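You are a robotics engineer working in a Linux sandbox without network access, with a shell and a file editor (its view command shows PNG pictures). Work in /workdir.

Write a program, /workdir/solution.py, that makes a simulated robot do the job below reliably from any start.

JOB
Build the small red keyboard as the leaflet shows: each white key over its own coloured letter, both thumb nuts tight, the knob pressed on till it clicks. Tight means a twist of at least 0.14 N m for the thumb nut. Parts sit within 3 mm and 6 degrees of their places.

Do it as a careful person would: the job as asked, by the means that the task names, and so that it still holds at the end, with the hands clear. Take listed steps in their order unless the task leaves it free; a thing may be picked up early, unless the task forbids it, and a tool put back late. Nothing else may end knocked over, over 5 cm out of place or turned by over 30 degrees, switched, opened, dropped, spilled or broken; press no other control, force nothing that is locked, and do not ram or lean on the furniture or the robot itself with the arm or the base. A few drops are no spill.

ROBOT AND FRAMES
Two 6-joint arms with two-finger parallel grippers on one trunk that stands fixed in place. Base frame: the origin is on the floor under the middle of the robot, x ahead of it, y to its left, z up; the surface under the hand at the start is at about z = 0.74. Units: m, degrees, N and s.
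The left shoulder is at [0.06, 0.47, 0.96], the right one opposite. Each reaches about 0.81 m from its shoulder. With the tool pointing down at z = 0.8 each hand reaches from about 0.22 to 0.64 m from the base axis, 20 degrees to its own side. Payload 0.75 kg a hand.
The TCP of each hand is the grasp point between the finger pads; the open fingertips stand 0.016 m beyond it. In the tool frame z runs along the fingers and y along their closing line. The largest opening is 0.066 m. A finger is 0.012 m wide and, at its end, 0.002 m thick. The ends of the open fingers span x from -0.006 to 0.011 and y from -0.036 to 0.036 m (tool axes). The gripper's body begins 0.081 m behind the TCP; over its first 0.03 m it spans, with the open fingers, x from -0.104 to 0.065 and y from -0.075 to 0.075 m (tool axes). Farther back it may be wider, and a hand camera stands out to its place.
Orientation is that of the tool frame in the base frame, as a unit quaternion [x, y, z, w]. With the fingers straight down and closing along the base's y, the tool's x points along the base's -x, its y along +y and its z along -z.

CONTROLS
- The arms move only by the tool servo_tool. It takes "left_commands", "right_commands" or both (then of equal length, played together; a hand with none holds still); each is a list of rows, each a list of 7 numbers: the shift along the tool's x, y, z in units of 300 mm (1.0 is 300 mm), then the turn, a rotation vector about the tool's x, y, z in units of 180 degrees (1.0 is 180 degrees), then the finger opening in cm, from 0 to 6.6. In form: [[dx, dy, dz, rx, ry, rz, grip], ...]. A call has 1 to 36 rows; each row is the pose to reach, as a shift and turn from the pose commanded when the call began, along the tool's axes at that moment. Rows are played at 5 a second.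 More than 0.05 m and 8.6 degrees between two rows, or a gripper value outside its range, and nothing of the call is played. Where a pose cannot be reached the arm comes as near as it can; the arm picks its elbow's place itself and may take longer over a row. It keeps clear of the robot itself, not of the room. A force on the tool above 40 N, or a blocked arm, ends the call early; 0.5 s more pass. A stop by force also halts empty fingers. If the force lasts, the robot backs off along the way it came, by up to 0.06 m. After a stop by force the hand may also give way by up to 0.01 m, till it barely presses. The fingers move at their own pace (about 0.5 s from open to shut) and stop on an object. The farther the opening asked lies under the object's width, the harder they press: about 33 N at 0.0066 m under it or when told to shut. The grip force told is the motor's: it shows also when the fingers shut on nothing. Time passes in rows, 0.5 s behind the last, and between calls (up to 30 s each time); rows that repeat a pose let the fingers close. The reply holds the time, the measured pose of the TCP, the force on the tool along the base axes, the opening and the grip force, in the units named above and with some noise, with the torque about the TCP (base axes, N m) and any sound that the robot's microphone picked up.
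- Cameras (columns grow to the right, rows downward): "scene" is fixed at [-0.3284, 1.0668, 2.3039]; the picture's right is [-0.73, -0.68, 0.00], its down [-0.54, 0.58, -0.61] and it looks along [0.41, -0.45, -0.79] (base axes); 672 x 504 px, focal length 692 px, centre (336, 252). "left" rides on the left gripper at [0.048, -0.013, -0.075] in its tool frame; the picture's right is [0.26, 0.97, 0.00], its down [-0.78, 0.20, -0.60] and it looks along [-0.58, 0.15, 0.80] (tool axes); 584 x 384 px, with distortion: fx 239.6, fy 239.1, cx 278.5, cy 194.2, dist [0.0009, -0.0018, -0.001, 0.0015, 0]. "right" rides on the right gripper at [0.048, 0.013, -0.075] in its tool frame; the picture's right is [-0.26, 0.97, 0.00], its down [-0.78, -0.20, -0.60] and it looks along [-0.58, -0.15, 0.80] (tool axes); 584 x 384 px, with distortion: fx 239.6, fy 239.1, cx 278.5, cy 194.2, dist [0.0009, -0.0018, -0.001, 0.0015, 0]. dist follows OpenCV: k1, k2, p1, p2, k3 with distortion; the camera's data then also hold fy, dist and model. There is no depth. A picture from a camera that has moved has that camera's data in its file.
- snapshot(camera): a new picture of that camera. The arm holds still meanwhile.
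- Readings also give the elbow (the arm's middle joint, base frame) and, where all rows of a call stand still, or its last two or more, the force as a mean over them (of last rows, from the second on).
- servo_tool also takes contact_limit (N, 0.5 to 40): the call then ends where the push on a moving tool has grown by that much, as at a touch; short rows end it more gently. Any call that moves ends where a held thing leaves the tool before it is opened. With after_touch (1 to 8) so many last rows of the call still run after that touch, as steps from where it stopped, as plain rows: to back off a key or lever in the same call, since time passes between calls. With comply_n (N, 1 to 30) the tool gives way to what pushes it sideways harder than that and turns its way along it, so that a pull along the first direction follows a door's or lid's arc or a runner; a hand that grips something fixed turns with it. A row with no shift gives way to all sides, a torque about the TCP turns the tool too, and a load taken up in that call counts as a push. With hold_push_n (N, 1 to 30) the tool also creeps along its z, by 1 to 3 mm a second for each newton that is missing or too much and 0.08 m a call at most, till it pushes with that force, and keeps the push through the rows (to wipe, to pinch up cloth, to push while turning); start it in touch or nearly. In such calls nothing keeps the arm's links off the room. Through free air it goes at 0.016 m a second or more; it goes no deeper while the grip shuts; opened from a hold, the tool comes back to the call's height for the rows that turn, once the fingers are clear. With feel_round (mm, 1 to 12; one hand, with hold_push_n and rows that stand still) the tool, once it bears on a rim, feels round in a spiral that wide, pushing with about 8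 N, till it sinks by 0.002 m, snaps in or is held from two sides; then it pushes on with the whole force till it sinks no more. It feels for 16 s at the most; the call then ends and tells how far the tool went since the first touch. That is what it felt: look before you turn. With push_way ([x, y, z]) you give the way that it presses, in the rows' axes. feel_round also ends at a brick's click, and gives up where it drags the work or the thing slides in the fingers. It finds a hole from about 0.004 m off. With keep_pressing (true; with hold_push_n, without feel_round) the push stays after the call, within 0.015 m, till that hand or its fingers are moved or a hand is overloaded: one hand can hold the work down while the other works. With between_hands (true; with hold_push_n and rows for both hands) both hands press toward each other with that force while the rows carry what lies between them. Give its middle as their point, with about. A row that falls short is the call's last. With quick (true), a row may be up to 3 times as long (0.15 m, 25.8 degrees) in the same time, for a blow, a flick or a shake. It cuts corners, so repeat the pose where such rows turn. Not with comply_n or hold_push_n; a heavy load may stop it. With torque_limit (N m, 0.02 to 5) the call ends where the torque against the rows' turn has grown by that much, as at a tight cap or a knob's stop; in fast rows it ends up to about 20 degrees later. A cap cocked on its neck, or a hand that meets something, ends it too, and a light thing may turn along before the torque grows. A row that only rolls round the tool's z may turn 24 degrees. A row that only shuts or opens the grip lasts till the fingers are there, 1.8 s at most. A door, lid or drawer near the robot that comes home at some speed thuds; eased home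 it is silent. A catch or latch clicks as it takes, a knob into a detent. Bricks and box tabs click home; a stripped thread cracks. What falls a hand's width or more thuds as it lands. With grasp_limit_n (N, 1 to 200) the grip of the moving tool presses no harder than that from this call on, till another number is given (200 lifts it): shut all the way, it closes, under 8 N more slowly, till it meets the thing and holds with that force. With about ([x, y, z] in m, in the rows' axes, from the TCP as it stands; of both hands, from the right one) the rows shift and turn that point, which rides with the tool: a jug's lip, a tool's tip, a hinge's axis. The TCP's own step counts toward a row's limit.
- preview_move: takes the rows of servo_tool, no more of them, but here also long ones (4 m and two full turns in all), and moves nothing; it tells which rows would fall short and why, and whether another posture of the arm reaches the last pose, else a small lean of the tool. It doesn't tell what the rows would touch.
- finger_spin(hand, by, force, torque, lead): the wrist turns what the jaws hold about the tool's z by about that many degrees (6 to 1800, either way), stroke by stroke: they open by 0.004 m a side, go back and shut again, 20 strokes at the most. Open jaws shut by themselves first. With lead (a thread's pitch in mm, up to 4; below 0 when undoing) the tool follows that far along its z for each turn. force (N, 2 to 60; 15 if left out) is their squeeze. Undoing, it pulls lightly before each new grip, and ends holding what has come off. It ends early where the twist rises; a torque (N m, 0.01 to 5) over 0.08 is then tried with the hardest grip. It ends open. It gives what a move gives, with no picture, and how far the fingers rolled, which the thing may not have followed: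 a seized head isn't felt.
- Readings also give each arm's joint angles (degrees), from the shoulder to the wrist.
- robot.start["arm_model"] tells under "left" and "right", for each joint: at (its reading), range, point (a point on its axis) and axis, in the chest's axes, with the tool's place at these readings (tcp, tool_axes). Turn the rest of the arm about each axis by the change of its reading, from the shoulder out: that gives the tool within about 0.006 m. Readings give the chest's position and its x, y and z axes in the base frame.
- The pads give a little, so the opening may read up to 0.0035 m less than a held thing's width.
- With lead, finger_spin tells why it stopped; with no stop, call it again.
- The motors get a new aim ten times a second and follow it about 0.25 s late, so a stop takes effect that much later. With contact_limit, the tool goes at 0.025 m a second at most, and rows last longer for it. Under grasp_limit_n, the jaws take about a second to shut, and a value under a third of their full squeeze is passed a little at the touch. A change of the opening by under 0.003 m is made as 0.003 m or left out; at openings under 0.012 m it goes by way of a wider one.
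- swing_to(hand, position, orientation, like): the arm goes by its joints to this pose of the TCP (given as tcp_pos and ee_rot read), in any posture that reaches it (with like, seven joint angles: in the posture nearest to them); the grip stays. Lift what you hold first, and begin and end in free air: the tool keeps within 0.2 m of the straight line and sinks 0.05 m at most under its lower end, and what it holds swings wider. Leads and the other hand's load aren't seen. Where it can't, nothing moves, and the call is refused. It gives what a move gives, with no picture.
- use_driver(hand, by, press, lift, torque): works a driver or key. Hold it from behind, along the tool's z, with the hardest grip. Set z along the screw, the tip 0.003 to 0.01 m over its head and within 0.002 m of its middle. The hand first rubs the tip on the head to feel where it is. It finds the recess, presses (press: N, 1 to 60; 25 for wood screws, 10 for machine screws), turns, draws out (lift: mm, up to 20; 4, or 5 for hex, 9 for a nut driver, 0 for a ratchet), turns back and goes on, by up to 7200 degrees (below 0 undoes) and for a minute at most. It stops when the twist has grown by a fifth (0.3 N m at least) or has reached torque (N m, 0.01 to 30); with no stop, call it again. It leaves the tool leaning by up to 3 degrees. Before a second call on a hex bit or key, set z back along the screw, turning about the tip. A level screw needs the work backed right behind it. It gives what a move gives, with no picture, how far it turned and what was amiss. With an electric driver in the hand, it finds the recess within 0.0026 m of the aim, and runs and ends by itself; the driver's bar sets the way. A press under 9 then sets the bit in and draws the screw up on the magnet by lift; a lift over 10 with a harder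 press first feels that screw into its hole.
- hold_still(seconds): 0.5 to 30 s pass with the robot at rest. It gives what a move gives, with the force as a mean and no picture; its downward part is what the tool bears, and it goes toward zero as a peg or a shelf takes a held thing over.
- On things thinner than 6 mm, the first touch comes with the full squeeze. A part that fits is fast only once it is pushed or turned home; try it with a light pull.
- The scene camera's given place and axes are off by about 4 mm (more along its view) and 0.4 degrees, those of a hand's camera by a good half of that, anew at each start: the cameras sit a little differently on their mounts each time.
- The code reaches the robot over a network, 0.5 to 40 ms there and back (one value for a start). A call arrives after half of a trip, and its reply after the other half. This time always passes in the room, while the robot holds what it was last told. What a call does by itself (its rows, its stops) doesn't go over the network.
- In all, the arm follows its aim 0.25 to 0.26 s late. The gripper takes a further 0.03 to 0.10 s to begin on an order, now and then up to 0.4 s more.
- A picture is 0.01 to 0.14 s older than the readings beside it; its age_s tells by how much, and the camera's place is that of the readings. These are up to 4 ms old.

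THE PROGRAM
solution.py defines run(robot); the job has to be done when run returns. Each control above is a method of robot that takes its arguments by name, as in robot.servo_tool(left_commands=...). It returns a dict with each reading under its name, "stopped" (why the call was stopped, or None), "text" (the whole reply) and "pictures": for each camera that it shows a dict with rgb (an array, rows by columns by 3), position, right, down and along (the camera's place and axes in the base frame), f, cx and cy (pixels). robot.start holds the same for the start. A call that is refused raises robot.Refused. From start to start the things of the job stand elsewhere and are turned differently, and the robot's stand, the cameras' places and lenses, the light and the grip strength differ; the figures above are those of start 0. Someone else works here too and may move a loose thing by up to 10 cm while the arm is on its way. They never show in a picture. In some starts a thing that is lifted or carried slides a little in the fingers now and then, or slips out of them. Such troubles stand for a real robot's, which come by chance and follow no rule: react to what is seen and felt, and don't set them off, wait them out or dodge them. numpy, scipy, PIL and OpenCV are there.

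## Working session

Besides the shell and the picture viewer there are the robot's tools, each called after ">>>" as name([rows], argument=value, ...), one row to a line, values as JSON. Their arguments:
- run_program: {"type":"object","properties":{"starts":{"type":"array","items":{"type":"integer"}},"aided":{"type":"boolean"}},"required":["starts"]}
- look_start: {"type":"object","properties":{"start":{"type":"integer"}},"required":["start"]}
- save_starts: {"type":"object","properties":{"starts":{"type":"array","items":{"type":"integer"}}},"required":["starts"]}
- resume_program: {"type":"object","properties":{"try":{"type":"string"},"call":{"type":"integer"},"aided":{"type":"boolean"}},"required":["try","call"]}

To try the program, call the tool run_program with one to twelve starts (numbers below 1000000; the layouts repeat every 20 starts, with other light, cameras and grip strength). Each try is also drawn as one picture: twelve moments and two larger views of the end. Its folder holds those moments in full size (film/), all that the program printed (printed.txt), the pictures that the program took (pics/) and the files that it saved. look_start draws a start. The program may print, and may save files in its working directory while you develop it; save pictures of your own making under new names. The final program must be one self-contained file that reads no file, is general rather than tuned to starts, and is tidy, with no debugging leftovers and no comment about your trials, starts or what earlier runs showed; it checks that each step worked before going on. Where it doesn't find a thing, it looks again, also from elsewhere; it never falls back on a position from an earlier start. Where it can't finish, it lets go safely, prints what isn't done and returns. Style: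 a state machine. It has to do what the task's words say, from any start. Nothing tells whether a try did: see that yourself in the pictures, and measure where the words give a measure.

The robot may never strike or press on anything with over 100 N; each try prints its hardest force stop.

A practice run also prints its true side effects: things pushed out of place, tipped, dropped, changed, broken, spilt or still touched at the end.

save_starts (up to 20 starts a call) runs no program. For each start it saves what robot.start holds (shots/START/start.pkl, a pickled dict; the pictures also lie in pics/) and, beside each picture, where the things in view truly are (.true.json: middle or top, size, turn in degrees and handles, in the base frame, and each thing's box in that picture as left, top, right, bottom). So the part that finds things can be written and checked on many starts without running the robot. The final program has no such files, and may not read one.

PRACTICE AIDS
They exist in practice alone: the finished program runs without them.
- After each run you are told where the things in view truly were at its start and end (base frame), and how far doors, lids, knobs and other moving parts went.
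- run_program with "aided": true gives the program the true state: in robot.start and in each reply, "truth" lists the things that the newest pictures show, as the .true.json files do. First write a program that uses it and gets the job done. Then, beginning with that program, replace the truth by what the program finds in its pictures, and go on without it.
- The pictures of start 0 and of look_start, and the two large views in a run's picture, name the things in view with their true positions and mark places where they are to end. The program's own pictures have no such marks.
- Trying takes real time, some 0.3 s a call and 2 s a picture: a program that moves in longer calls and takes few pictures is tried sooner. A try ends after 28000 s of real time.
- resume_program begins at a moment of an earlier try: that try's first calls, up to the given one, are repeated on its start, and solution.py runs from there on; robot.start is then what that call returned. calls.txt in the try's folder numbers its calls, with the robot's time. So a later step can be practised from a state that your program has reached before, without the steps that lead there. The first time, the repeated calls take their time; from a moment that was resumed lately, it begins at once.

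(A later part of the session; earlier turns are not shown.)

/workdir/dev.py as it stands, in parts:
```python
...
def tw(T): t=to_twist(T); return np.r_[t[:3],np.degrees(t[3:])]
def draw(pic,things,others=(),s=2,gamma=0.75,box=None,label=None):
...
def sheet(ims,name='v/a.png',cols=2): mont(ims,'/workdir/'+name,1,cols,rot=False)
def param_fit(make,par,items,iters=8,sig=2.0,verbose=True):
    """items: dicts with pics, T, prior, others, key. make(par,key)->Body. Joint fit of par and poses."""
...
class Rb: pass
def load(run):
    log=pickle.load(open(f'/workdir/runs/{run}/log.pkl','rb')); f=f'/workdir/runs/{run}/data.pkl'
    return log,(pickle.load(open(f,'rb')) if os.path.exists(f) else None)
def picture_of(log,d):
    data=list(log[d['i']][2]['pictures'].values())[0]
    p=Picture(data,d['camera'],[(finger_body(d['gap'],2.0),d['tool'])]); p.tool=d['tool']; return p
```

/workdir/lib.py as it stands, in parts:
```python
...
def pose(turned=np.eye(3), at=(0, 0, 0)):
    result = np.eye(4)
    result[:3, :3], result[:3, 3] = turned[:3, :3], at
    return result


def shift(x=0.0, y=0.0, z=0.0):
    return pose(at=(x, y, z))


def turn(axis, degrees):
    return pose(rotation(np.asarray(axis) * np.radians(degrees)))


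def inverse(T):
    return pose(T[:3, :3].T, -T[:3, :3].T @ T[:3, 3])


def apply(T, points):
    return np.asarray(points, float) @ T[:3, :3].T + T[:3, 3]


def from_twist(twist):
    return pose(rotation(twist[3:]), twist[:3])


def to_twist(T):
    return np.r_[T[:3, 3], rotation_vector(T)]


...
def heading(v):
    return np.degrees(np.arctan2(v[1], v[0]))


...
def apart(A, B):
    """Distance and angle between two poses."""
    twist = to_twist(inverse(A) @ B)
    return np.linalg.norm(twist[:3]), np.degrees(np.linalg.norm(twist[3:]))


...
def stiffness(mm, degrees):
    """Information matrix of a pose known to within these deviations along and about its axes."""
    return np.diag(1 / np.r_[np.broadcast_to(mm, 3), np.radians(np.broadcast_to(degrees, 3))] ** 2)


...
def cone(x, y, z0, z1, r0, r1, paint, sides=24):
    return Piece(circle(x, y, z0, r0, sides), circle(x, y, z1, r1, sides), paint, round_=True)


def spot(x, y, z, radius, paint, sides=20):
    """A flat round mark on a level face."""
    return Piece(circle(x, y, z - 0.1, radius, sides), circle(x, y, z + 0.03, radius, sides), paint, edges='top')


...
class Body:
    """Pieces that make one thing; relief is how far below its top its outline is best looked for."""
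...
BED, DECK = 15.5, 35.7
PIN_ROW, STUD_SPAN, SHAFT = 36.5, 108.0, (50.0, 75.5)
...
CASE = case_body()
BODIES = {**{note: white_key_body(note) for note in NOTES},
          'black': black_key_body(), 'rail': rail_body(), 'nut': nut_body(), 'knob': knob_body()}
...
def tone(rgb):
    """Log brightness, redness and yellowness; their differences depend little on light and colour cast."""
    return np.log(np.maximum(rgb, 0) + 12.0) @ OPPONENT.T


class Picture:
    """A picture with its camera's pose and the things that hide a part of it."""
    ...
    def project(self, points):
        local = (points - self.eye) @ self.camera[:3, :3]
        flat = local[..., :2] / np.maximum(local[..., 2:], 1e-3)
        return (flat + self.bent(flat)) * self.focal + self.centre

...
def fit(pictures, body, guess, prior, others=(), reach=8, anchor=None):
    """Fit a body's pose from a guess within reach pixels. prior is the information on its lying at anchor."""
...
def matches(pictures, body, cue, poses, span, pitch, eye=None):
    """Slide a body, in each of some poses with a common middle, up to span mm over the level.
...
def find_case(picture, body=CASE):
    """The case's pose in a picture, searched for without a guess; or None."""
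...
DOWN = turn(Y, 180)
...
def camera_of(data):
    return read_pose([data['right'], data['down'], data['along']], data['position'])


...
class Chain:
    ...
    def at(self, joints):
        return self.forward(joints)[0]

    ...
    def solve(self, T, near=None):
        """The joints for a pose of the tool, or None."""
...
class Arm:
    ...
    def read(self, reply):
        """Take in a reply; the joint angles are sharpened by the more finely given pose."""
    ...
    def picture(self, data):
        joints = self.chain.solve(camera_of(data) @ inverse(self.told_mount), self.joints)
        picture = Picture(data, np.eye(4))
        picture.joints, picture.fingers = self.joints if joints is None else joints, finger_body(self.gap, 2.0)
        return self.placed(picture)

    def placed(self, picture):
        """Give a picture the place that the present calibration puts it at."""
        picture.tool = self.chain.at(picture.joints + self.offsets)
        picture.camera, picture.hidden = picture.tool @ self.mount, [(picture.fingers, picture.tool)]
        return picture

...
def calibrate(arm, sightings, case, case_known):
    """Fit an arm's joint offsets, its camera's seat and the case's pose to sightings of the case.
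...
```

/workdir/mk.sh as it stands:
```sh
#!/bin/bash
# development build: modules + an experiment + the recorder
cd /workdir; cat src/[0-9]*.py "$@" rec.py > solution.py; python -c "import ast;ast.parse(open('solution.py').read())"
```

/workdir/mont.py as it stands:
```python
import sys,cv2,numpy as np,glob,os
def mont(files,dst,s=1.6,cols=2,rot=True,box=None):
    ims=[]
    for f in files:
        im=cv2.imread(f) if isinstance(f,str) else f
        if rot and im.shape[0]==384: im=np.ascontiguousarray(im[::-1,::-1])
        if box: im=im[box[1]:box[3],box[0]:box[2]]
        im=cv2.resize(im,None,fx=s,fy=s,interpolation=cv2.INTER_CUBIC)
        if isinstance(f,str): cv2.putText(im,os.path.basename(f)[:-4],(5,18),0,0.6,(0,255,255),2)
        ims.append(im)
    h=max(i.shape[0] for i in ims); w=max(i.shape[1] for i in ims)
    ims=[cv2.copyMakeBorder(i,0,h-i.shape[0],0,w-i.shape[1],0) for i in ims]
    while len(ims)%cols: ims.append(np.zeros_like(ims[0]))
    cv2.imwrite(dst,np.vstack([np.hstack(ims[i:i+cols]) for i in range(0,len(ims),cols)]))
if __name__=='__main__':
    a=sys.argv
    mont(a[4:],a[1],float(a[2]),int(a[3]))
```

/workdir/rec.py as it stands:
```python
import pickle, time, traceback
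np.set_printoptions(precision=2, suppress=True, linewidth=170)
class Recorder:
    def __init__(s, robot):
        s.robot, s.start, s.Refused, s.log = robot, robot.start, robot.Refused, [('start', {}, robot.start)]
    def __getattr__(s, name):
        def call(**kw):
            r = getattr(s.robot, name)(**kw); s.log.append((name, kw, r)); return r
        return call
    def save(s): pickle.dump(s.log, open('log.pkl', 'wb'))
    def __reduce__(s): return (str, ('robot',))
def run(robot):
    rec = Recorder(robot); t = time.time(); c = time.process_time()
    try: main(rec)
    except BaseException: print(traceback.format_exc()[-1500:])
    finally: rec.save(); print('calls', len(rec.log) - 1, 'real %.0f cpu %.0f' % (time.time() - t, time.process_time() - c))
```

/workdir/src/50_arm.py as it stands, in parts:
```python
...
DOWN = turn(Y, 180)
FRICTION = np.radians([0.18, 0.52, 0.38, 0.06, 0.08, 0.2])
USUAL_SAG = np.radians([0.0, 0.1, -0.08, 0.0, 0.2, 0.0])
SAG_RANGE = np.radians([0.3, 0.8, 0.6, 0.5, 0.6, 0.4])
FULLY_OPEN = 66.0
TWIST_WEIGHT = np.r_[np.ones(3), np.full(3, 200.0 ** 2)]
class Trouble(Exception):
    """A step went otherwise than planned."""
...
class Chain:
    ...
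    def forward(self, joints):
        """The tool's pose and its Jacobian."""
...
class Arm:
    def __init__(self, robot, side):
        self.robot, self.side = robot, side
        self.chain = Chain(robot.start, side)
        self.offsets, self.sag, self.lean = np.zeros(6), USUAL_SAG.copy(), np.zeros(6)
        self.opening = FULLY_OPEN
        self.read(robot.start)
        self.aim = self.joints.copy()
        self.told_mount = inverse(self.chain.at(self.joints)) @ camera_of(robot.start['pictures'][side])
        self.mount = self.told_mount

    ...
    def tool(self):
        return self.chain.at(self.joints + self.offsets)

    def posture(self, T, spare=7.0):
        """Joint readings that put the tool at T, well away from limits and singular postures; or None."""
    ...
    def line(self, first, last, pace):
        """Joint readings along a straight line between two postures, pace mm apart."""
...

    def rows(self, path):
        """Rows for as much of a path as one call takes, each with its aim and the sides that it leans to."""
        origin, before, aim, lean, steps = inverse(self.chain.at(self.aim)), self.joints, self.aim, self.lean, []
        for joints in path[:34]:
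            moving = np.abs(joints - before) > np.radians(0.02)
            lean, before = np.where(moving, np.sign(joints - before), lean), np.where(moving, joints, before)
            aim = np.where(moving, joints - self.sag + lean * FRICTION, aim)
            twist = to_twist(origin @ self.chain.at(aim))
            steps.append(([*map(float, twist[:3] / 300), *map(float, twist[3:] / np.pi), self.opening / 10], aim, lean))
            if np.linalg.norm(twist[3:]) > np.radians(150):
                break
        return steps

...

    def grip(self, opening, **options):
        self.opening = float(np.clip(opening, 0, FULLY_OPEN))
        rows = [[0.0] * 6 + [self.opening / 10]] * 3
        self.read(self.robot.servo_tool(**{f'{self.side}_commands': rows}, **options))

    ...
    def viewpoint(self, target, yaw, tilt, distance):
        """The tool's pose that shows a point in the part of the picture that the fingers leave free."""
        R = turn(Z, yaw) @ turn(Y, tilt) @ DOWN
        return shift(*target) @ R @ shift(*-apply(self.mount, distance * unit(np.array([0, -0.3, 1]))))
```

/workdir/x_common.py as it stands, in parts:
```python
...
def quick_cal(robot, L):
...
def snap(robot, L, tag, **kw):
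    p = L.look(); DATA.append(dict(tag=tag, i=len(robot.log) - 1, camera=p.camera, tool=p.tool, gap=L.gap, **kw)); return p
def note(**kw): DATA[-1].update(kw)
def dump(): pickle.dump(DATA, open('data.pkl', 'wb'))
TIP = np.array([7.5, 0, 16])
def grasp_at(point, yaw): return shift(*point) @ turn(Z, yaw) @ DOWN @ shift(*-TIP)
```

View /workdir/v/a.png

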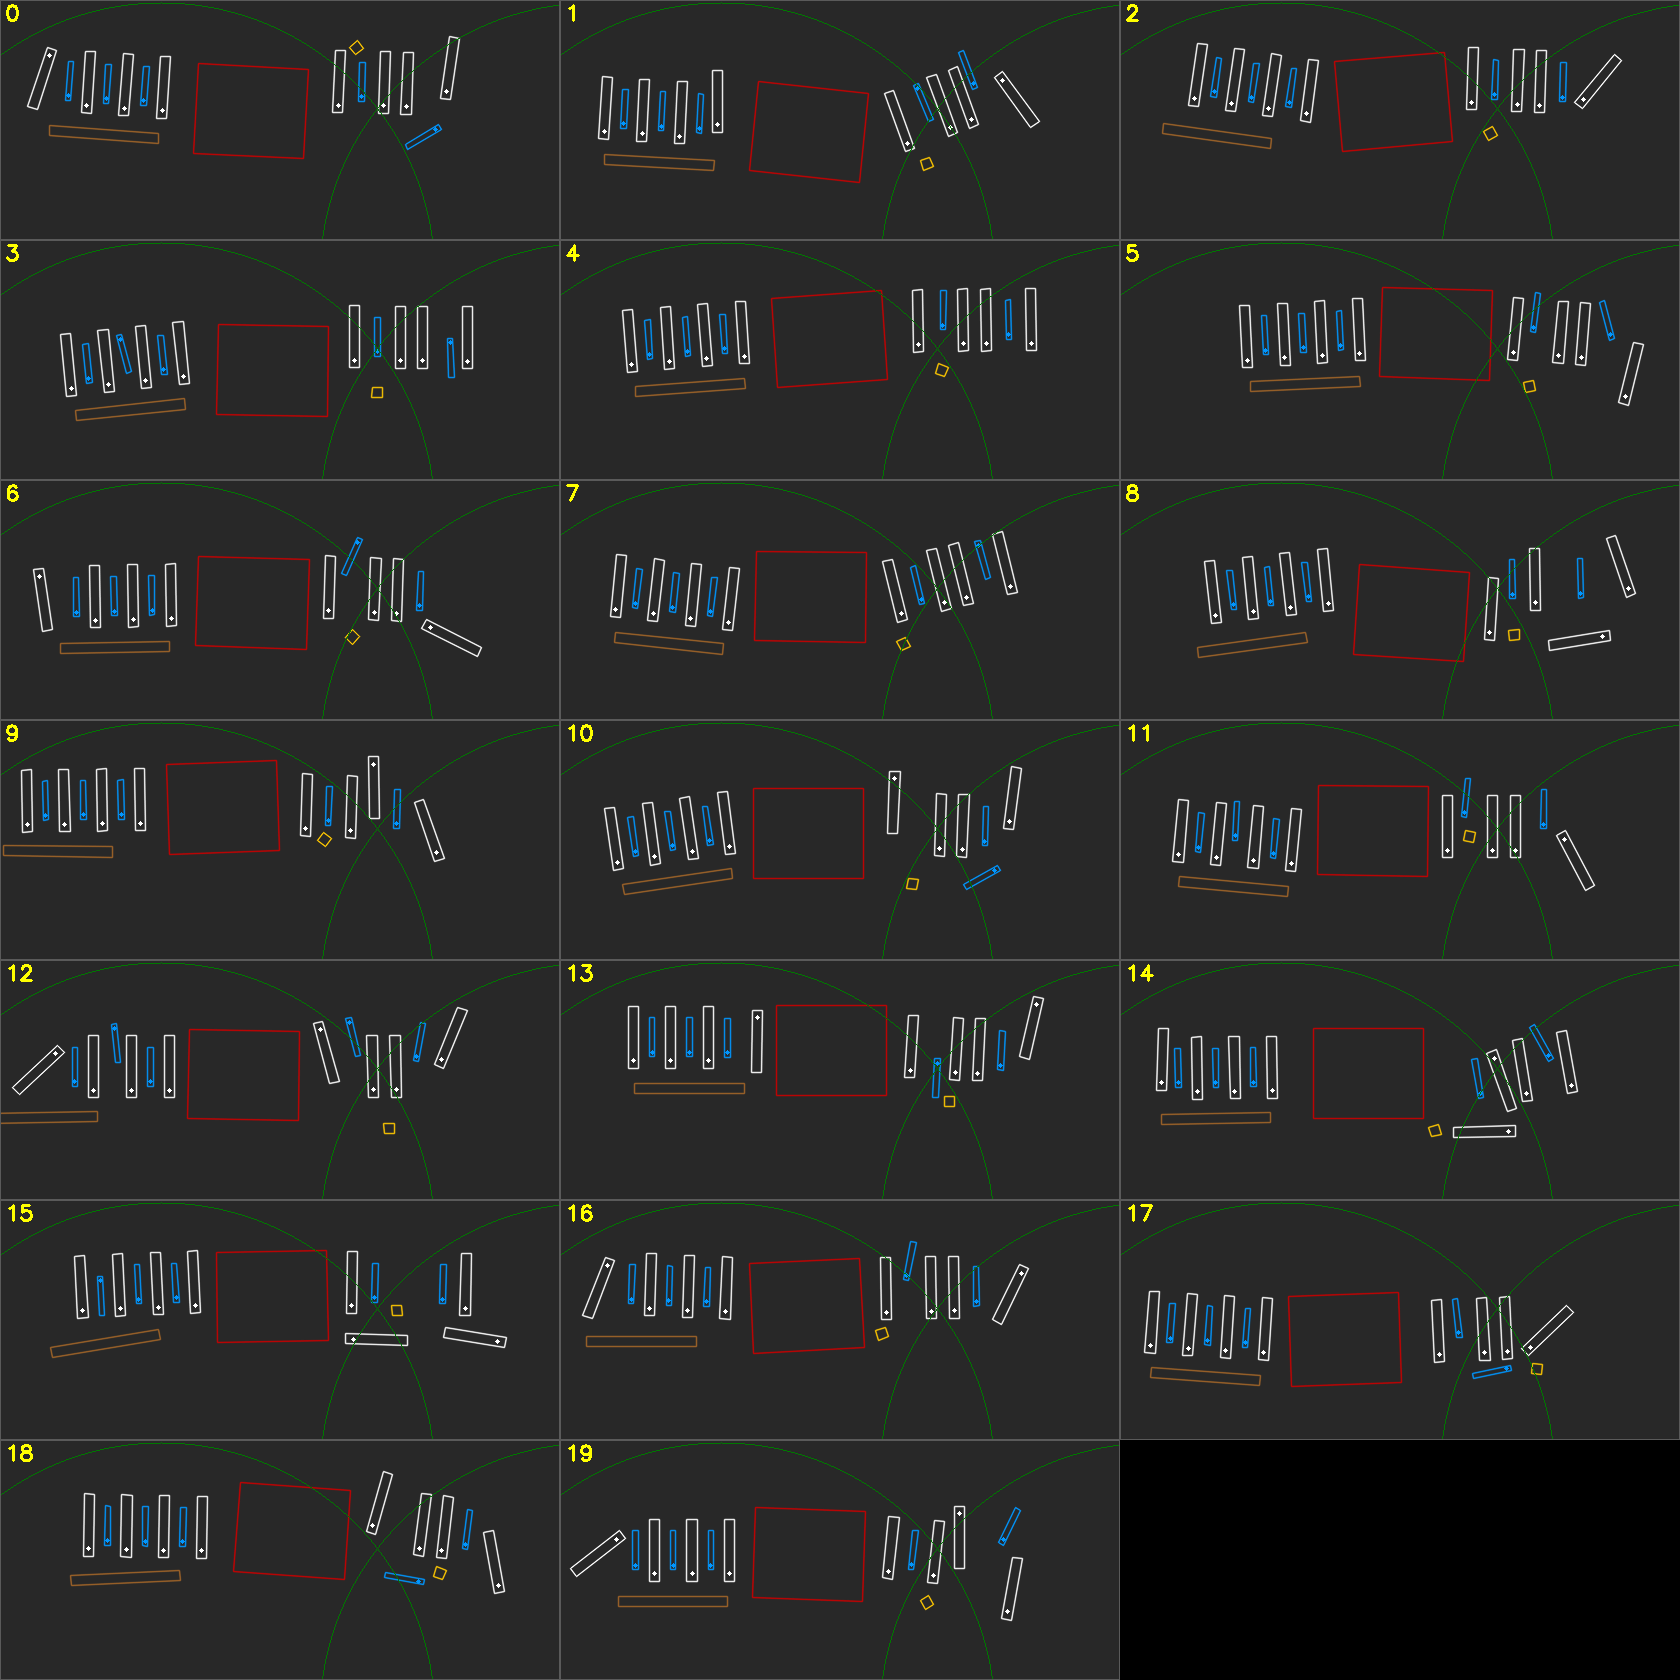

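```bash
cd /workdir && python - <<'E'
from dev import *
# is the first commanded orientation exactly 'down'?
for run in ('011_start3','011_start10'):
  log,D=load(run); rb=Rb(); rb.start=log[0][2]
  for hyp in (0,1):
    L=Arm(rb,'left'); C=L.chain.at(L.aim); lag=[]
    if hyp: C=pose(DOWN,C[:3,3])
    for name,kw,rep in log[1:]:
        row=np.array(kw['left_commands'][-1]); L.read(rep); C=C@from_twist(np.r_[row[:3]*300,row[3:6]*np.pi]); lag.append(L.joints-L.chain.solve(C,L.joints))
    print(run,hyp,np.degrees(np.mean(lag,0)),np.degrees(np.std(lag,0)))
print(log[0][2].keys())
ims=[]
for run in ('006_start10','006_start13','006_start16'):
    log,(D,E,case,cal)=load(run)
    for d in [d for d in D if d[0]=='over' and d[1]=='right'][:6:5]+[d for d in D if d[0]=='over' and d[1]=='right'][1:2]:
        ims.append(np.ascontiguousarray(list(log[d[2]][2]['pictures'].values())[0]['rgb'][::-1,::-1,::-1]))
sheet([((i/255)**.75*255).astype('u1') for i in ims],cols=3)
E
```

```text
011_start3 0 [-0.2  -0.44 -0.38  0.49  0.18 -0.55] [0.22 0.16 0.29 0.22 0.19 0.31]
011_start3 1 [-0.16 -0.34 -0.74  0.09  1.66 -0.4 ] [0.22 0.25 0.3  0.15 0.21 0.3 ]
011_start10 0 [-0.13 -0.43 -0.46  0.09  0.24 -0.2 ] [0.17 0.14 0.18 0.19 0.18 0.28]
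011_start10 1 [-0.12 -0.34 -0.59 -0.04  1.42 -0.26] [0.17 0.21 0.17 0.11 0.19 0.28]
dict_keys(['stopped', 'text', 'time_s', 'left_tcp_pos', 'left_ee_rot', 'left_ft_force', 'left_wrist_torque', 'left_finger_gap', 'left_grip_force', 'left_joint angles', 'left_elbow', 'right_tcp_pos', 'right_ee_rot', 'right_ft_force', 'right_wrist_torque', 'right_finger_gap', 'right_grip_force', 'right_joint angles', 'right_elbow', 'chest position', 'chest axes', 'truth', 'pictures', 'arm_model'])
```

View /workdir/v/a.png

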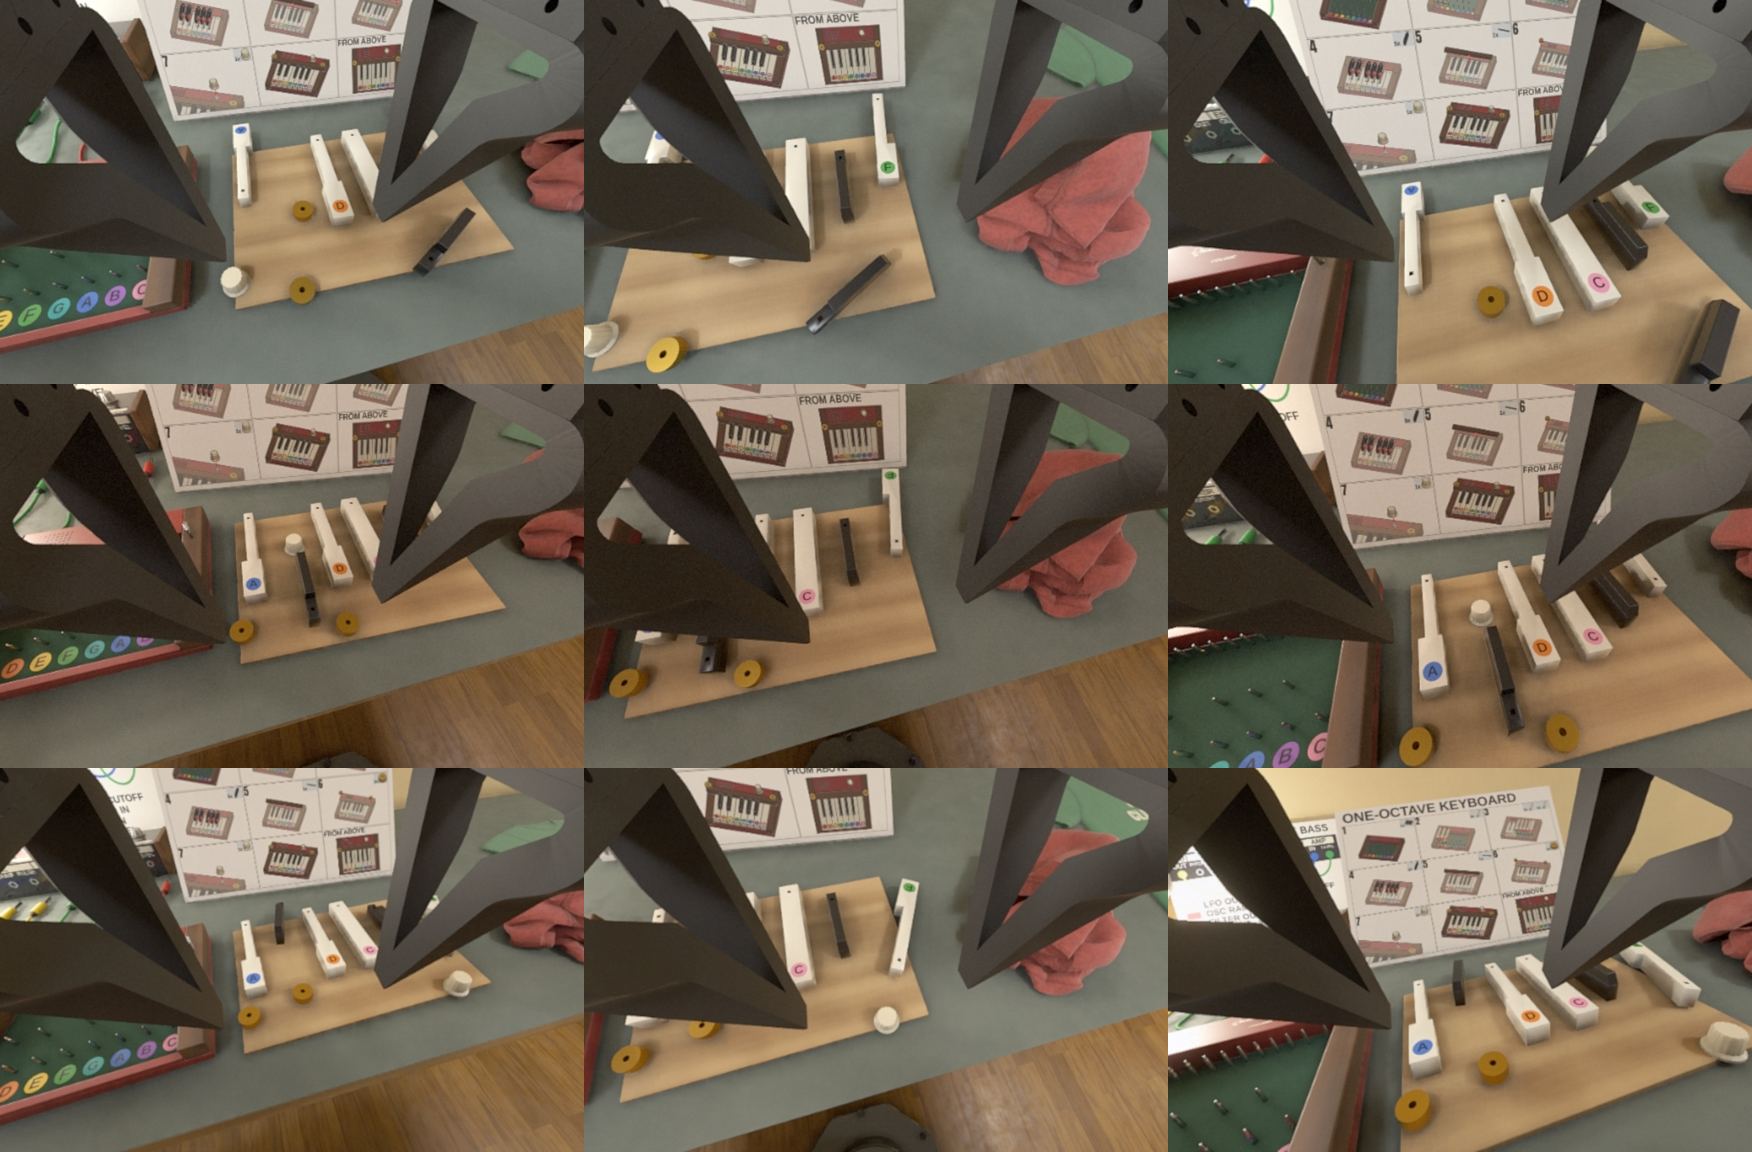

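```bash
cd /workdir && cp src/50_arm.py arm_old.py && python - <<'E'
s=open('src/50_arm.py').read()
a=s.index('FRICTION ='); b=s.index('FULLY_OPEN')
s=s[:a]+'''FRICTION = np.radians([0.25, 0.52, 0.38, 0.08, 0.1, 0.28])
RUN_UP = np.radians([0.8, -1.5, -1.0, 1.7, 2.5, 2.0])
EASING = (1, 1, 0.5, 0.25, 0.12, 0.06, 0.03, 0)
'''+s[b:]
s=s.replace("self.offsets, self.sag, self.lean = np.zeros(6), USUAL_SAG.copy(), np.zeros(6)\n        self.opening = FULLY_OPEN","self.offsets, self.opening = np.zeros(6), FULLY_OPEN")
a=s.index('    def rows(self, path)'); b=s.index('    def grip(self')
s=s[:a]+'''    def aims_for(self, path):
        """Aims that lead a path by each joint's friction, at most a row apart; and which joints move."""
        aims, before, lean = [self.aim], self.joints, np.zeros(6)
        for joints in path:
            moving = np.abs(joints - before) > np.radians(0.1)
            lean, before = np.where(moving, np.sign(joints - before), lean), np.where(moving, joints, before)
            distance, angle = apart(self.chain.at(aims[-1]), self.chain.at(joints + lean * FRICTION))
            aims += list(np.linspace(aims[-1], joints + lean * FRICTION, int(max(distance / 44, angle / 7.8)) + 2)[1:])
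        return aims[1:], lean != 0

    def follow(self, path, learn=1.0, **options):
        """Play a path of joint readings; learn is the share of the final miss that later moves allow for."""
        aims, moved = self.aims_for(path)
        while aims:
            origin, rows = inverse(self.chain.at(self.aim)), []
            while aims and len(rows) < 19:
                self.aim = aims.pop(0)
                twist = to_twist(origin @ self.chain.at(self.aim))
                rows.append([*map(float, twist[:3] / 300), *map(float, twist[3:] / np.pi), self.opening / 10])
            if not self.play(rows + rows[-1:], **options):
                return False
        self.aim = self.aim + learn * moved * (self.joints - path[-1])
        return True

    def play(self, rows, **options):
        """One servo call; tells whether it ran to its end."""
        self.read(self.robot.servo_tool(**{f'{self.side}_commands': rows}, **options))
        if self.reply['stopped'] or any('out of reach' in key for key in self.reply):
            self.aim = self.joints
            return False
        return True

    def joints_for(self, T):
        joints = self.posture(T, spare=2.0)
        if joints is None:
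            raise Trouble('a pose is out of reach')
        return joints

    def move(self, *poses, pace=32.0, learn=1.0, **options):
        path = [self.joints]
        for T in poses:
            path += self.line(path[-1], self.joints_for(T), pace)
        return self.follow(path[1:], learn, **options)

    def off(self, T, guides):
        """How far sideways the worst of some points of the tool's frame is from where T has it."""
        return np.linalg.norm((apply(self.tool, guides) - apply(T, guides))[:, :2], axis=1).max()

    def settle(self, T, guides, tolerance):
        """Ease down to a pose, always the same way, until the joints' scatter leaves the guides within tolerance."""
        joints = self.joints_for(T)
        for attempt in range(14):
            if not self.follow([joints + share * RUN_UP for share in EASING], learn=0.4 + 0.4 / (1 + attempt)):
                break
            if self.off(T, guides) < tolerance * (1 + attempt / 10) and abs(self.tool[2, 3] - T[2, 3]) < 1.5:
                return
        raise Trouble('the hand does not come to rest where it should')

'''+s[b:]
s=s.replace("""        rows = [[0.0] * 6 + [self.opening / 10]] * 3
        self.read(self.robot.servo_tool(**{f'{self.side}_commands': rows}, **options))""","""        self.play([[0.0] * 6 + [self.opening / 10]] * 3, **options)""")
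open('src/50_arm.py','w').write(s)
E
python - <<'E'
from dev import *
log,D=load('011_start3'); rb=Rb(); rb.start=log[0][2]; L=Arm(rb,'left')
q=L.posture(shift(400,250,800)@DOWN); print(np.degrees(q)); print(tw(inverse(L.chain.at(q))@L.chain.at(q+RUN_UP)))
print(L.chain.forward(q)[1][:3]*np.radians(1))
E
cat > x_nut1.py <<'E'
def save(name, robot, arms, **kw):
    pickle.dump(dict(call=len(robot.log) - 1, arms=[{k: v for k, v in a.__dict__.items() if k not in ('robot', 'reply')} for a in arms], **kw), open(name, 'wb')); print('saved at call', len(robot.log) - 1)
def main(robot):
    L, R = Arm(robot, 'left'), Arm(robot, 'right')
    R.move(shift(330, -330, 960) @ DOWN)
    case = quick_cal(robot, L)
    tr = {tuple(t['centre']): t for name, kw, r in robot.log for t in r.get('truth') or []}.values()
    c = [t for t in tr if 'case' in t['name']][0]; C = shift(c['centre'][0] * 1000, c['centre'][1] * 1000, 740) @ turn(Z, c['yaw']); G = case @ inverse(C)
    t = [t for t in tr if 'rail' in t['name']][0]; T = G @ shift(t['centre'][0] * 1000, t['centre'][1] * 1000, 746) @ turn(Z, (t['yaw'] + 180) % 180 - 180)
    try:
        kind = 'rail'; body = BODIES[kind]; g, width, seat, holes, touch, rel = grasp_at((-23, 0, 5), 180), 22, shift(0, PIN_ROW, DECK), [(-108, 0, 0), (108, 0, 0)], 23.5, 1
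        L.move(L.viewpoint(apply(T, body.centre), heading(T[:3, 1]) - 90, 0, 170))
        p = snap(robot, L, 'see', kind=kind); f = fit([p], body, T, stiffness([4, 4, .7], [.5, .5, 2]), [], 8); T = f.pose; note(T=T, score=f.score)
        L.opening = width + 16; n = len(robot.log)
        L.move(shift(z=35) @ T @ g); L.settle(shift(z=12) @ T @ g, [TIP], 1.2); L.move(T @ g, pace=4, learn=0); e = tw(inverse(T @ g) @ L.tool); L.grip(0); print(len(robot.log) - n, e)
        L.move(shift(z=860 - L.tool[2, 3]) @ L.tool, pace=15); held = inverse(g)
        goal = lambda h: case @ shift(z=h) @ seat @ inverse(held)
        L.move(goal(touch + 50), goal(touch + 22), pace=22); p = snap(robot, L, 'hover', kind=kind)
        f = fit([p], body, p.tool @ held, stiffness(1.5, 1), [(CASE, case)], 4); held = inverse(p.tool) @ f.pose
        fc = fit([p], CASE, case, stiffness([1.5, 1.5, .3], [.05, .05, .4]), [(body, f.pose)], 4); note(T=f.pose, score=f.score, case=fc.pose, placed=[]); print(tw(g @ held), tw(inverse(case) @ fc.pose))
        n = len(robot.log); guides = apply(held, holes); L.settle(goal(touch + 4), guides, .6); print(len(robot.log) - n, L.off(goal(0), guides))
        L.move(goal(touch - 4), pace=2, learn=0); print(L.off(goal(0), guides)); L.move(goal(1), pace=4, learn=0)
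        L.grip(width + 8); L.move(shift(z=50) @ L.tool, pace=12); L.opening = 66
        for tag, at in (('knob', (315, 118, 755)), ('nut', (304, 54, 752))):
            for yaw, tilt, d in ((0, 0, 200), (-60, 0, 150), (-120, -10, 140), (-60, -45, 140), (20, 10, 140)):
                V = L.viewpoint(apply(G, at), yaw, tilt, d)
                if L.posture(V) is None or V[2, 3] < 800: continue
                L.move(shift(z=30) @ V, V); snap(robot, L, tag)
        L.move(shift(330, 150, 880) @ DOWN)
        save('state.pkl', robot, (L, R), case=case, G=G)
    finally: dump()
E
./mk.sh x_common.py x_nut1.py
```

```text
[ 32.95  26.02 106.78   0.03  47.24  32.85]
[  3.72  -9.76 -14.61   1.07   0.73  -2.3 ]
[[-3.84 -2.35 -5.91 -1.39 -2.93 -0.  ]
 [-5.94  1.52  3.83 -2.15  1.89  0.  ]
 [-0.   -7.07 -3.84  0.    0.    0.  ]]
```

```bash
cd /workdir && sed -i 's/RUN_UP = np.radians(\[0.8, -1.5, -1.0, 1.7, 2.5, 2.0\])/RUN_UP = np.radians([0.7, -1.3, -0.9, -1.7, 2.2, 2.0])/' src/50_arm.py && ./mk.sh x_common.py x_nut1.py
```

```text
(no output)
```

>>> run_program(starts=[10], aided=true)

```text
start 10: the program ran to its end; ended at 112 s after 54 calls; force stops 0; side effects: none; picture: runs/014_start10/film.png
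truly, at the start (base frame, m): small keyboard case middle [0.413, 0.28, 0.77], turned -90.0 degrees; piano key middle [0.413, 0.621, 0.756], turned -82.0 degrees; piano key middle [0.432, -0.007, 0.756], turned -92.0 degrees; piano key middle [0.436, 0.458, 0.756], turned -82.0 degrees; piano key middle [0.49, -0.164, 0.756], turned -98.0 degrees; piano key middle [0.402, 0.702, 0.756], turned -82.0 degrees; piano key middle [0.481, 0.094, 0.756], turned 88.0 degrees; piano key middle [0.425, 0.539, 0.756], turned -82.0 degrees; wide piano key middle [0.43, -0.056, 0.756], turned -92.0 degrees; piano key middle [0.407, 0.661, 0.762], turned -82.0 degrees; piano key middle [0.419, 0.58, 0.762], turned -82.0 degrees; piano key middle [0.43, 0.499, 0.762], turned -82.0 degrees; piano key middle [0.317, -0.097, 0.762], turned 29.0 degrees; piano key middle [0.429, -0.105, 0.762], turned -92.0 degrees; key rail middle [0.309, 0.564, 0.753], turned -82.0 degrees; thumb nut middle [0.304, 0.054, 0.752], turned -98.0 degrees
truly, at the end (base frame, m): small keyboard case middle [0.413, 0.28, 0.77], turned -90.0 degrees; piano key middle [0.413, 0.621, 0.756], turned -82.0 degrees; piano key middle [0.432, -0.007, 0.756], turned -92.0 degrees; piano key middle [0.436, 0.458, 0.756], turned -82.0 degrees; piano key middle [0.49, -0.164, 0.756], turned -98.0 degrees; piano key middle [0.402, 0.702, 0.756], turned -82.0 degrees; piano key middle [0.481, 0.094, 0.756], turned 88.0 degrees; piano key middle [0.425, 0.539, 0.756], turned -82.0 degrees; wide piano key middle [0.43, -0.056, 0.756], turned -92.0 degrees; piano key middle [0.407, 0.661, 0.762], turned -82.0 degrees; piano key middle [0.419, 0.58, 0.762], turned -82.0 degrees; piano key middle [0.43, 0.499, 0.762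], turned -82.0 degrees; piano key middle [0.317, -0.097, 0.762], turned 29.0 degrees; piano key middle [0.429, -0.105, 0.762], turned -92.0 degrees; key rail middle [0.45, 0.28, 0.783], turned -90.0 degrees; thumb nut middle [0.304, 0.054, 0.752], turned -98.0 degrees
[ 0.   -0.33  0.27  5.4  -1.42  1.69] [ 0.99 -0.89  2.59] misfit 40.1
5 [ 0.5  -0.38  0.23  0.25 -0.15  0.01]
[ 0.23 -0.74  0.83 -0.61  0.58 -0.07] [-0.21 -1.11  0.02 -0.02 -0.01  0.03]
1 0.5831042582171994
0.4073751842067026
Traceback (most recent call last):
  File "solution.py", line 831, in run
    try: main(rec)
         ~~~~^^^^^
  File "solution.py", line 816, in main
    save('state.pkl', robot, (L, R), case=case, G=G)
    ~~~~^^^^^^^^^^^^^^^^^^^^^^^^^^^^^^^^^^^^^^^^^^^^
  File "solution.py", line 788, in save
    pickle.dump(dict(call=len(robot.log) - 1, arms=[{k: v for k, v in a.__dict__.items() if k not in ('robot', 'reply')} for a in arms], **kw), open(name, 'wb')); print('saved at call', len(robot.log) - 1)
    ~~~~~~~~~~~^^^^^^^^^^^^^^^^^^^^^^^^^^^^^^^^^^^^^^^^^^^^^^^^^^^^^^^^^^^^^^^^^^^^^^^^^^^^^^^^^^^^^^^^^^^^^^^^^^^^^^^^^^^^^^^^^^^^^^^^^^^^^^^^^^^^^^^^^^^^^^^^^^
_pickle.PicklingError: Can't pickle <class '<run_path>.Chain'>: import of module '<run_path>' failed

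calls 54 real 75 cpu 8
```

```bash
cd /workdir && python - <<'E'
from dev import *
log,D=load('014_start10'); ims=[]
for d in D:
    if d['tag'] in('knob','nut'):
        p=picture_of(log,d); c=p.project(np.array((315,118,755) if d['tag']=='knob' else (304,54,752),float))
        im=cv2.getRectSubPix(p.rgb,(110,110),tuple(map(float,c))); im=cv2.resize(((im/255).clip(0,1)**.8*255).astype('u1')[::-1,::-1,::-1],None,fx=3.3,fy=3.3,interpolation=cv2.INTER_CUBIC); ims.append(np.ascontiguousarray(im))
sheet(ims,cols=5)
E
```

```text
(no output)
```

View /workdir/v/a.png

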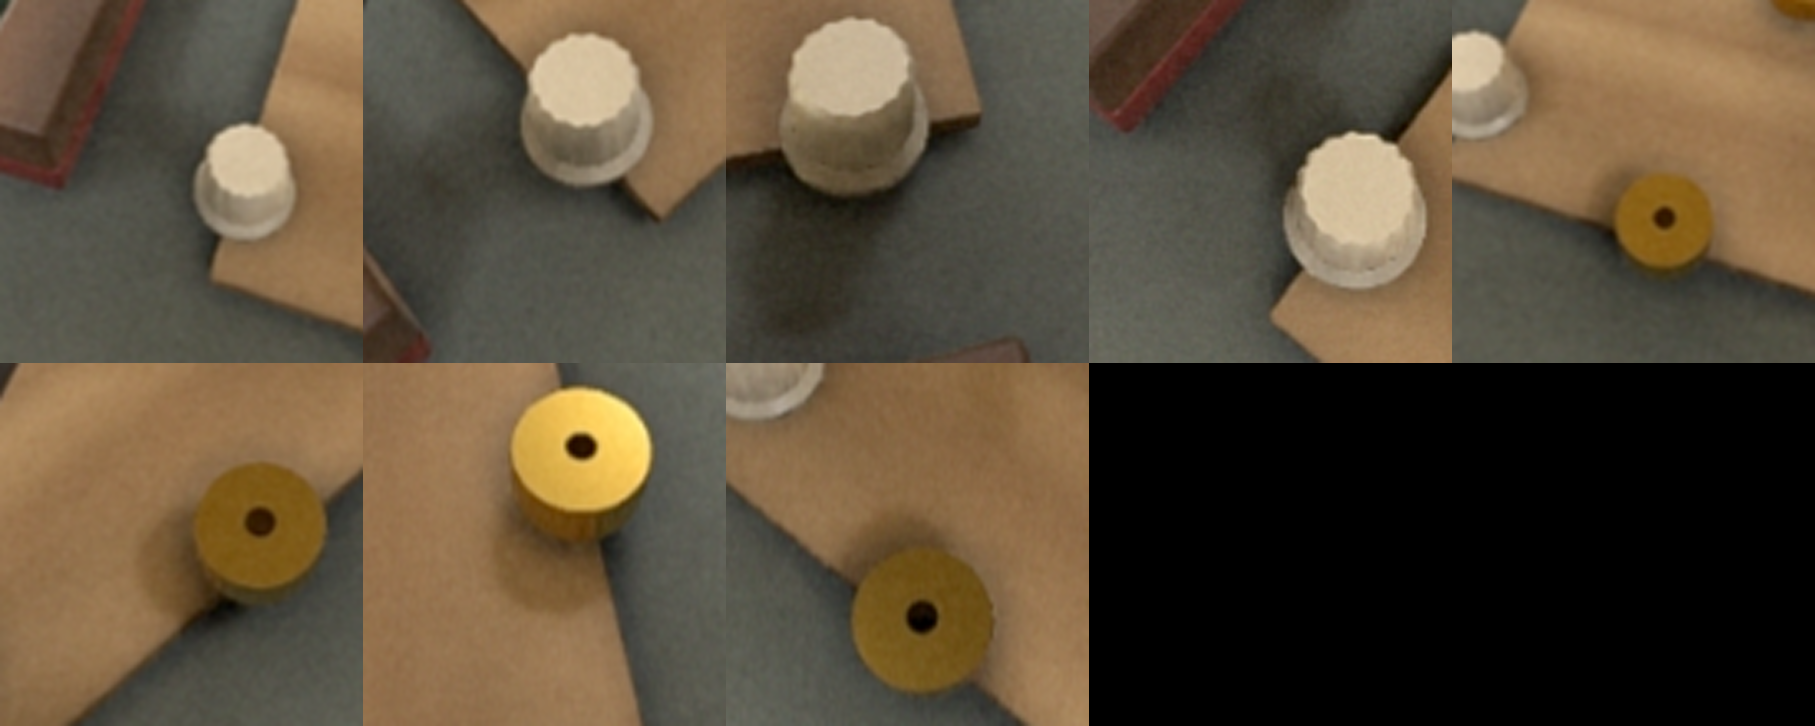

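```bash
cd /workdir && python - <<'E'
from dev import *
log,D=load('014_start10'); ims=[]
def knob(p,k): return Body([cone(0,0,0,p['s'],p['R'],p['R'],'ivory'),cone(0,0,p['s'],p['h'],p['r0'],p['r1'],'ivory')])
def nut(p,k): return Body([cone(0,0,0,p['h'],p['r'],p['r'],'brass'),spot(0,0,p['h'],p['b'],'hole',12)])
for tag,mk,par,at in (('knob',knob,dict(s=2,R=14,h=20,r0=12,r1=10.5),(315,118,746)),('nut',nut,dict(h=13,r=11,b=2.4),(304,54,746))):
    P=[picture_of(log,d) for d in D if d['tag']==tag]; b=mk(par,0)
    cue=(lambda c:np.log(c[...,2]+12)) if tag=='knob' else (lambda c:tone(c)[...,2])
    m=matches(P,b,cue,[shift(*at)],30,1.0); print([(round(s,2),T[:3,3]) for s,T in m[:2]])
    pr=stiffness([3,3,.3],[.3,.3,.1]); f=fit(P,b,m[0][1],pr,reach=6); print(f.pose[:3,3],f.score)
    it=[dict(pics=P,T=f.pose,prior=pr,key=0,anchor=m[0][1])]; par=param_fit(mk,par,it,iters=10); T=it[0]['T']; print(T[:3,3])
    for p in P[:4]:
        c=p.size-1-p.project(apply(T,(0,0,8))); ims.append(draw(p,[(mk(par,0),T)],s=4,box=(max(0,c[0]-45),max(0,c[1]-45),max(0,c[0]-45)+90,max(0,c[1]-45)+90)))
sheet(ims,cols=4)
E
```

```text
[(np.float64(0.67), array([317., 101., 746.])), (np.float64(0.24), array([345., 129., 746.]))]
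[321.65 101.95 746.16] 0.4577244172163755
s=1.20(0.28) R=12.74(0.06) h=19.47(0.33) r0=12.85(0.06) r1=9.17(0.08)
scores [0.81]
[320.18 102.76 747.05]
[(np.float64(0.72), array([295.,  43., 746.])), (np.float64(0.22), array([303.,  83., 746.]))]
[294.72  43.   746.64] 0.6531539189548424
h=13.34(0.33) r=11.32(0.05) b=2.54(0.09)
scores [0.66]
[294.53  43.08 746.27]
```

View /workdir/v/a.png

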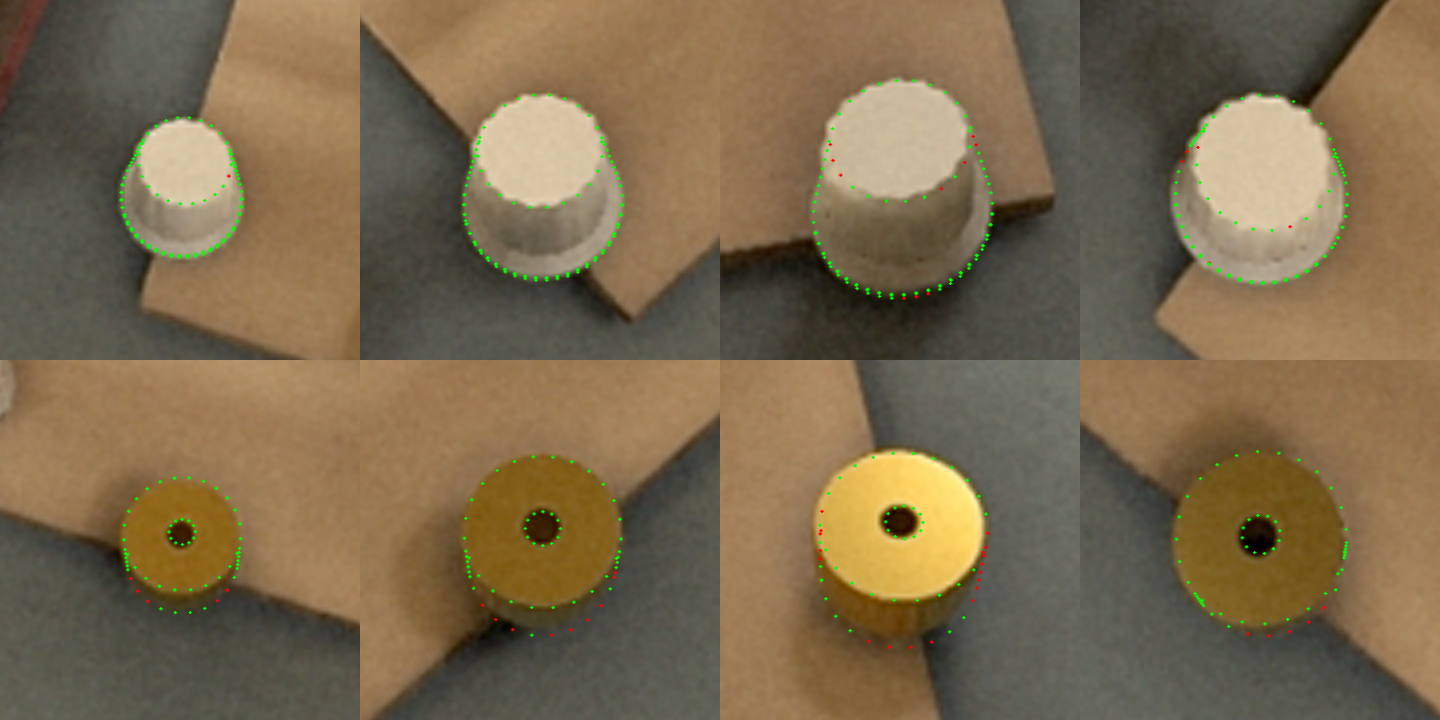

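```bash
cd /workdir && cat > t_cal2.py <<'E'
from dev import *
log,D=load(sys.argv[1]); rb=Rb(); rb.start=log[0][2]; L=Arm(rb,'left'); P=[L.picture(rb.start['pictures']['left'])]
for name,kw,rep in log[1:20]:
    if name=='snapshot':
        P.append(L.picture(rep['pictures']['left']))
    elif 'left_commands' in kw: L.read(rep)
P=P[:9]; F=[find_case(p) for p in P]; print([f and (round(f.score,2),int(f.extent)) for f in F])
known=stiffness([50,50,.5],[.03,.03,10]); S=[(p.joints,inverse(p.camera)@f.pose,f.information) for p,f in zip(P,F) if f]
case,m=calibrate(L,S,F[0].pose,known); print(np.degrees(L.offsets),tw(inverse(L.told_mount)@L.mount),m,case[:3,3],heading(case[:3,0]))
ims=[]
for p,s in zip([p for p,f in zip(P,F) if f],S):
    L.placed(p); print(np.degrees(p.joints),tw(inverse(case)@p.camera@s[1])); ims.append(draw(p,[(CASE,p.camera@s[1])],s=1))
sheet(ims,cols=3)
E
python t_cal2.py 014_start10
python - <<'E'
from dev import *
ims=[]
for n,at in((12,(294,-26,750)),(9,(380,200,750)),(14,(289,135,746)),(2,(380,-100,750))):
  st=pickle.load(open(f'shots/{n}/start.pkl','rb'))
  for side in('left','right'):
    d=st['pictures'][side]; p=Picture(d,camera_of(d)); c=p.project(np.array(at,float)); im=cv2.getRectSubPix(p.rgb,(110,110),tuple(map(float,c)))
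    ims.append(np.ascontiguousarray(cv2.resize(((im/255).clip(0,1)**.8*255).astype('u1')[::-1,::-1,::-1],None,fx=3.3,fy=3.3,interpolation=cv2.INTER_CUBIC)))
sheet(ims,'v/b.png',cols=4)
E
```

```text
[(np.float64(0.8), 464), (np.float64(0.79), 546), None, (np.float64(0.8), 472), (np.float64(0.82), 588), (np.float64(0.77), 472), None, (np.float64(0.75), 586), None]
[-0.05 -0.41  0.51  5.45 -1.57  1.72] [ 0.16 -1.25  2.49 -0.13 -0.18 -0.15] 2.9669548375812393 [409.51 265.86 740.06] -91.77324076949223
[37.3  10.94 84.87  0.   85.37 37.1 ] [ 0.1  -0.07 -0.02 -0.44 -0.09 -0.01]
[ 32.19  13.74 101.43  -2.16  70.96  31.2 ] [ 0.18 -0.25 -0.22 -0.22  0.16  0.05]
[14.05 21.27 99.28 17.88 68.88 61.59] [-0.09  0.01  0.04 -0.01  0.09  0.03]
[23.32 40.53 74.02  7.09 94.91 17.96] [-0.11  0.12  0.11  0.03 -0.01 -0.05]
[ 37.15   2.46 134.06 -19.77  26.61  27.  ] [ 0.23  0.13 -0.12  0.03  0.   -0.07]
[ 25.8   11.6  122.38  -5.25  47.88  23.65] [-0.25 -0.05  0.08 -0.02  0.14  0.1 ]
```

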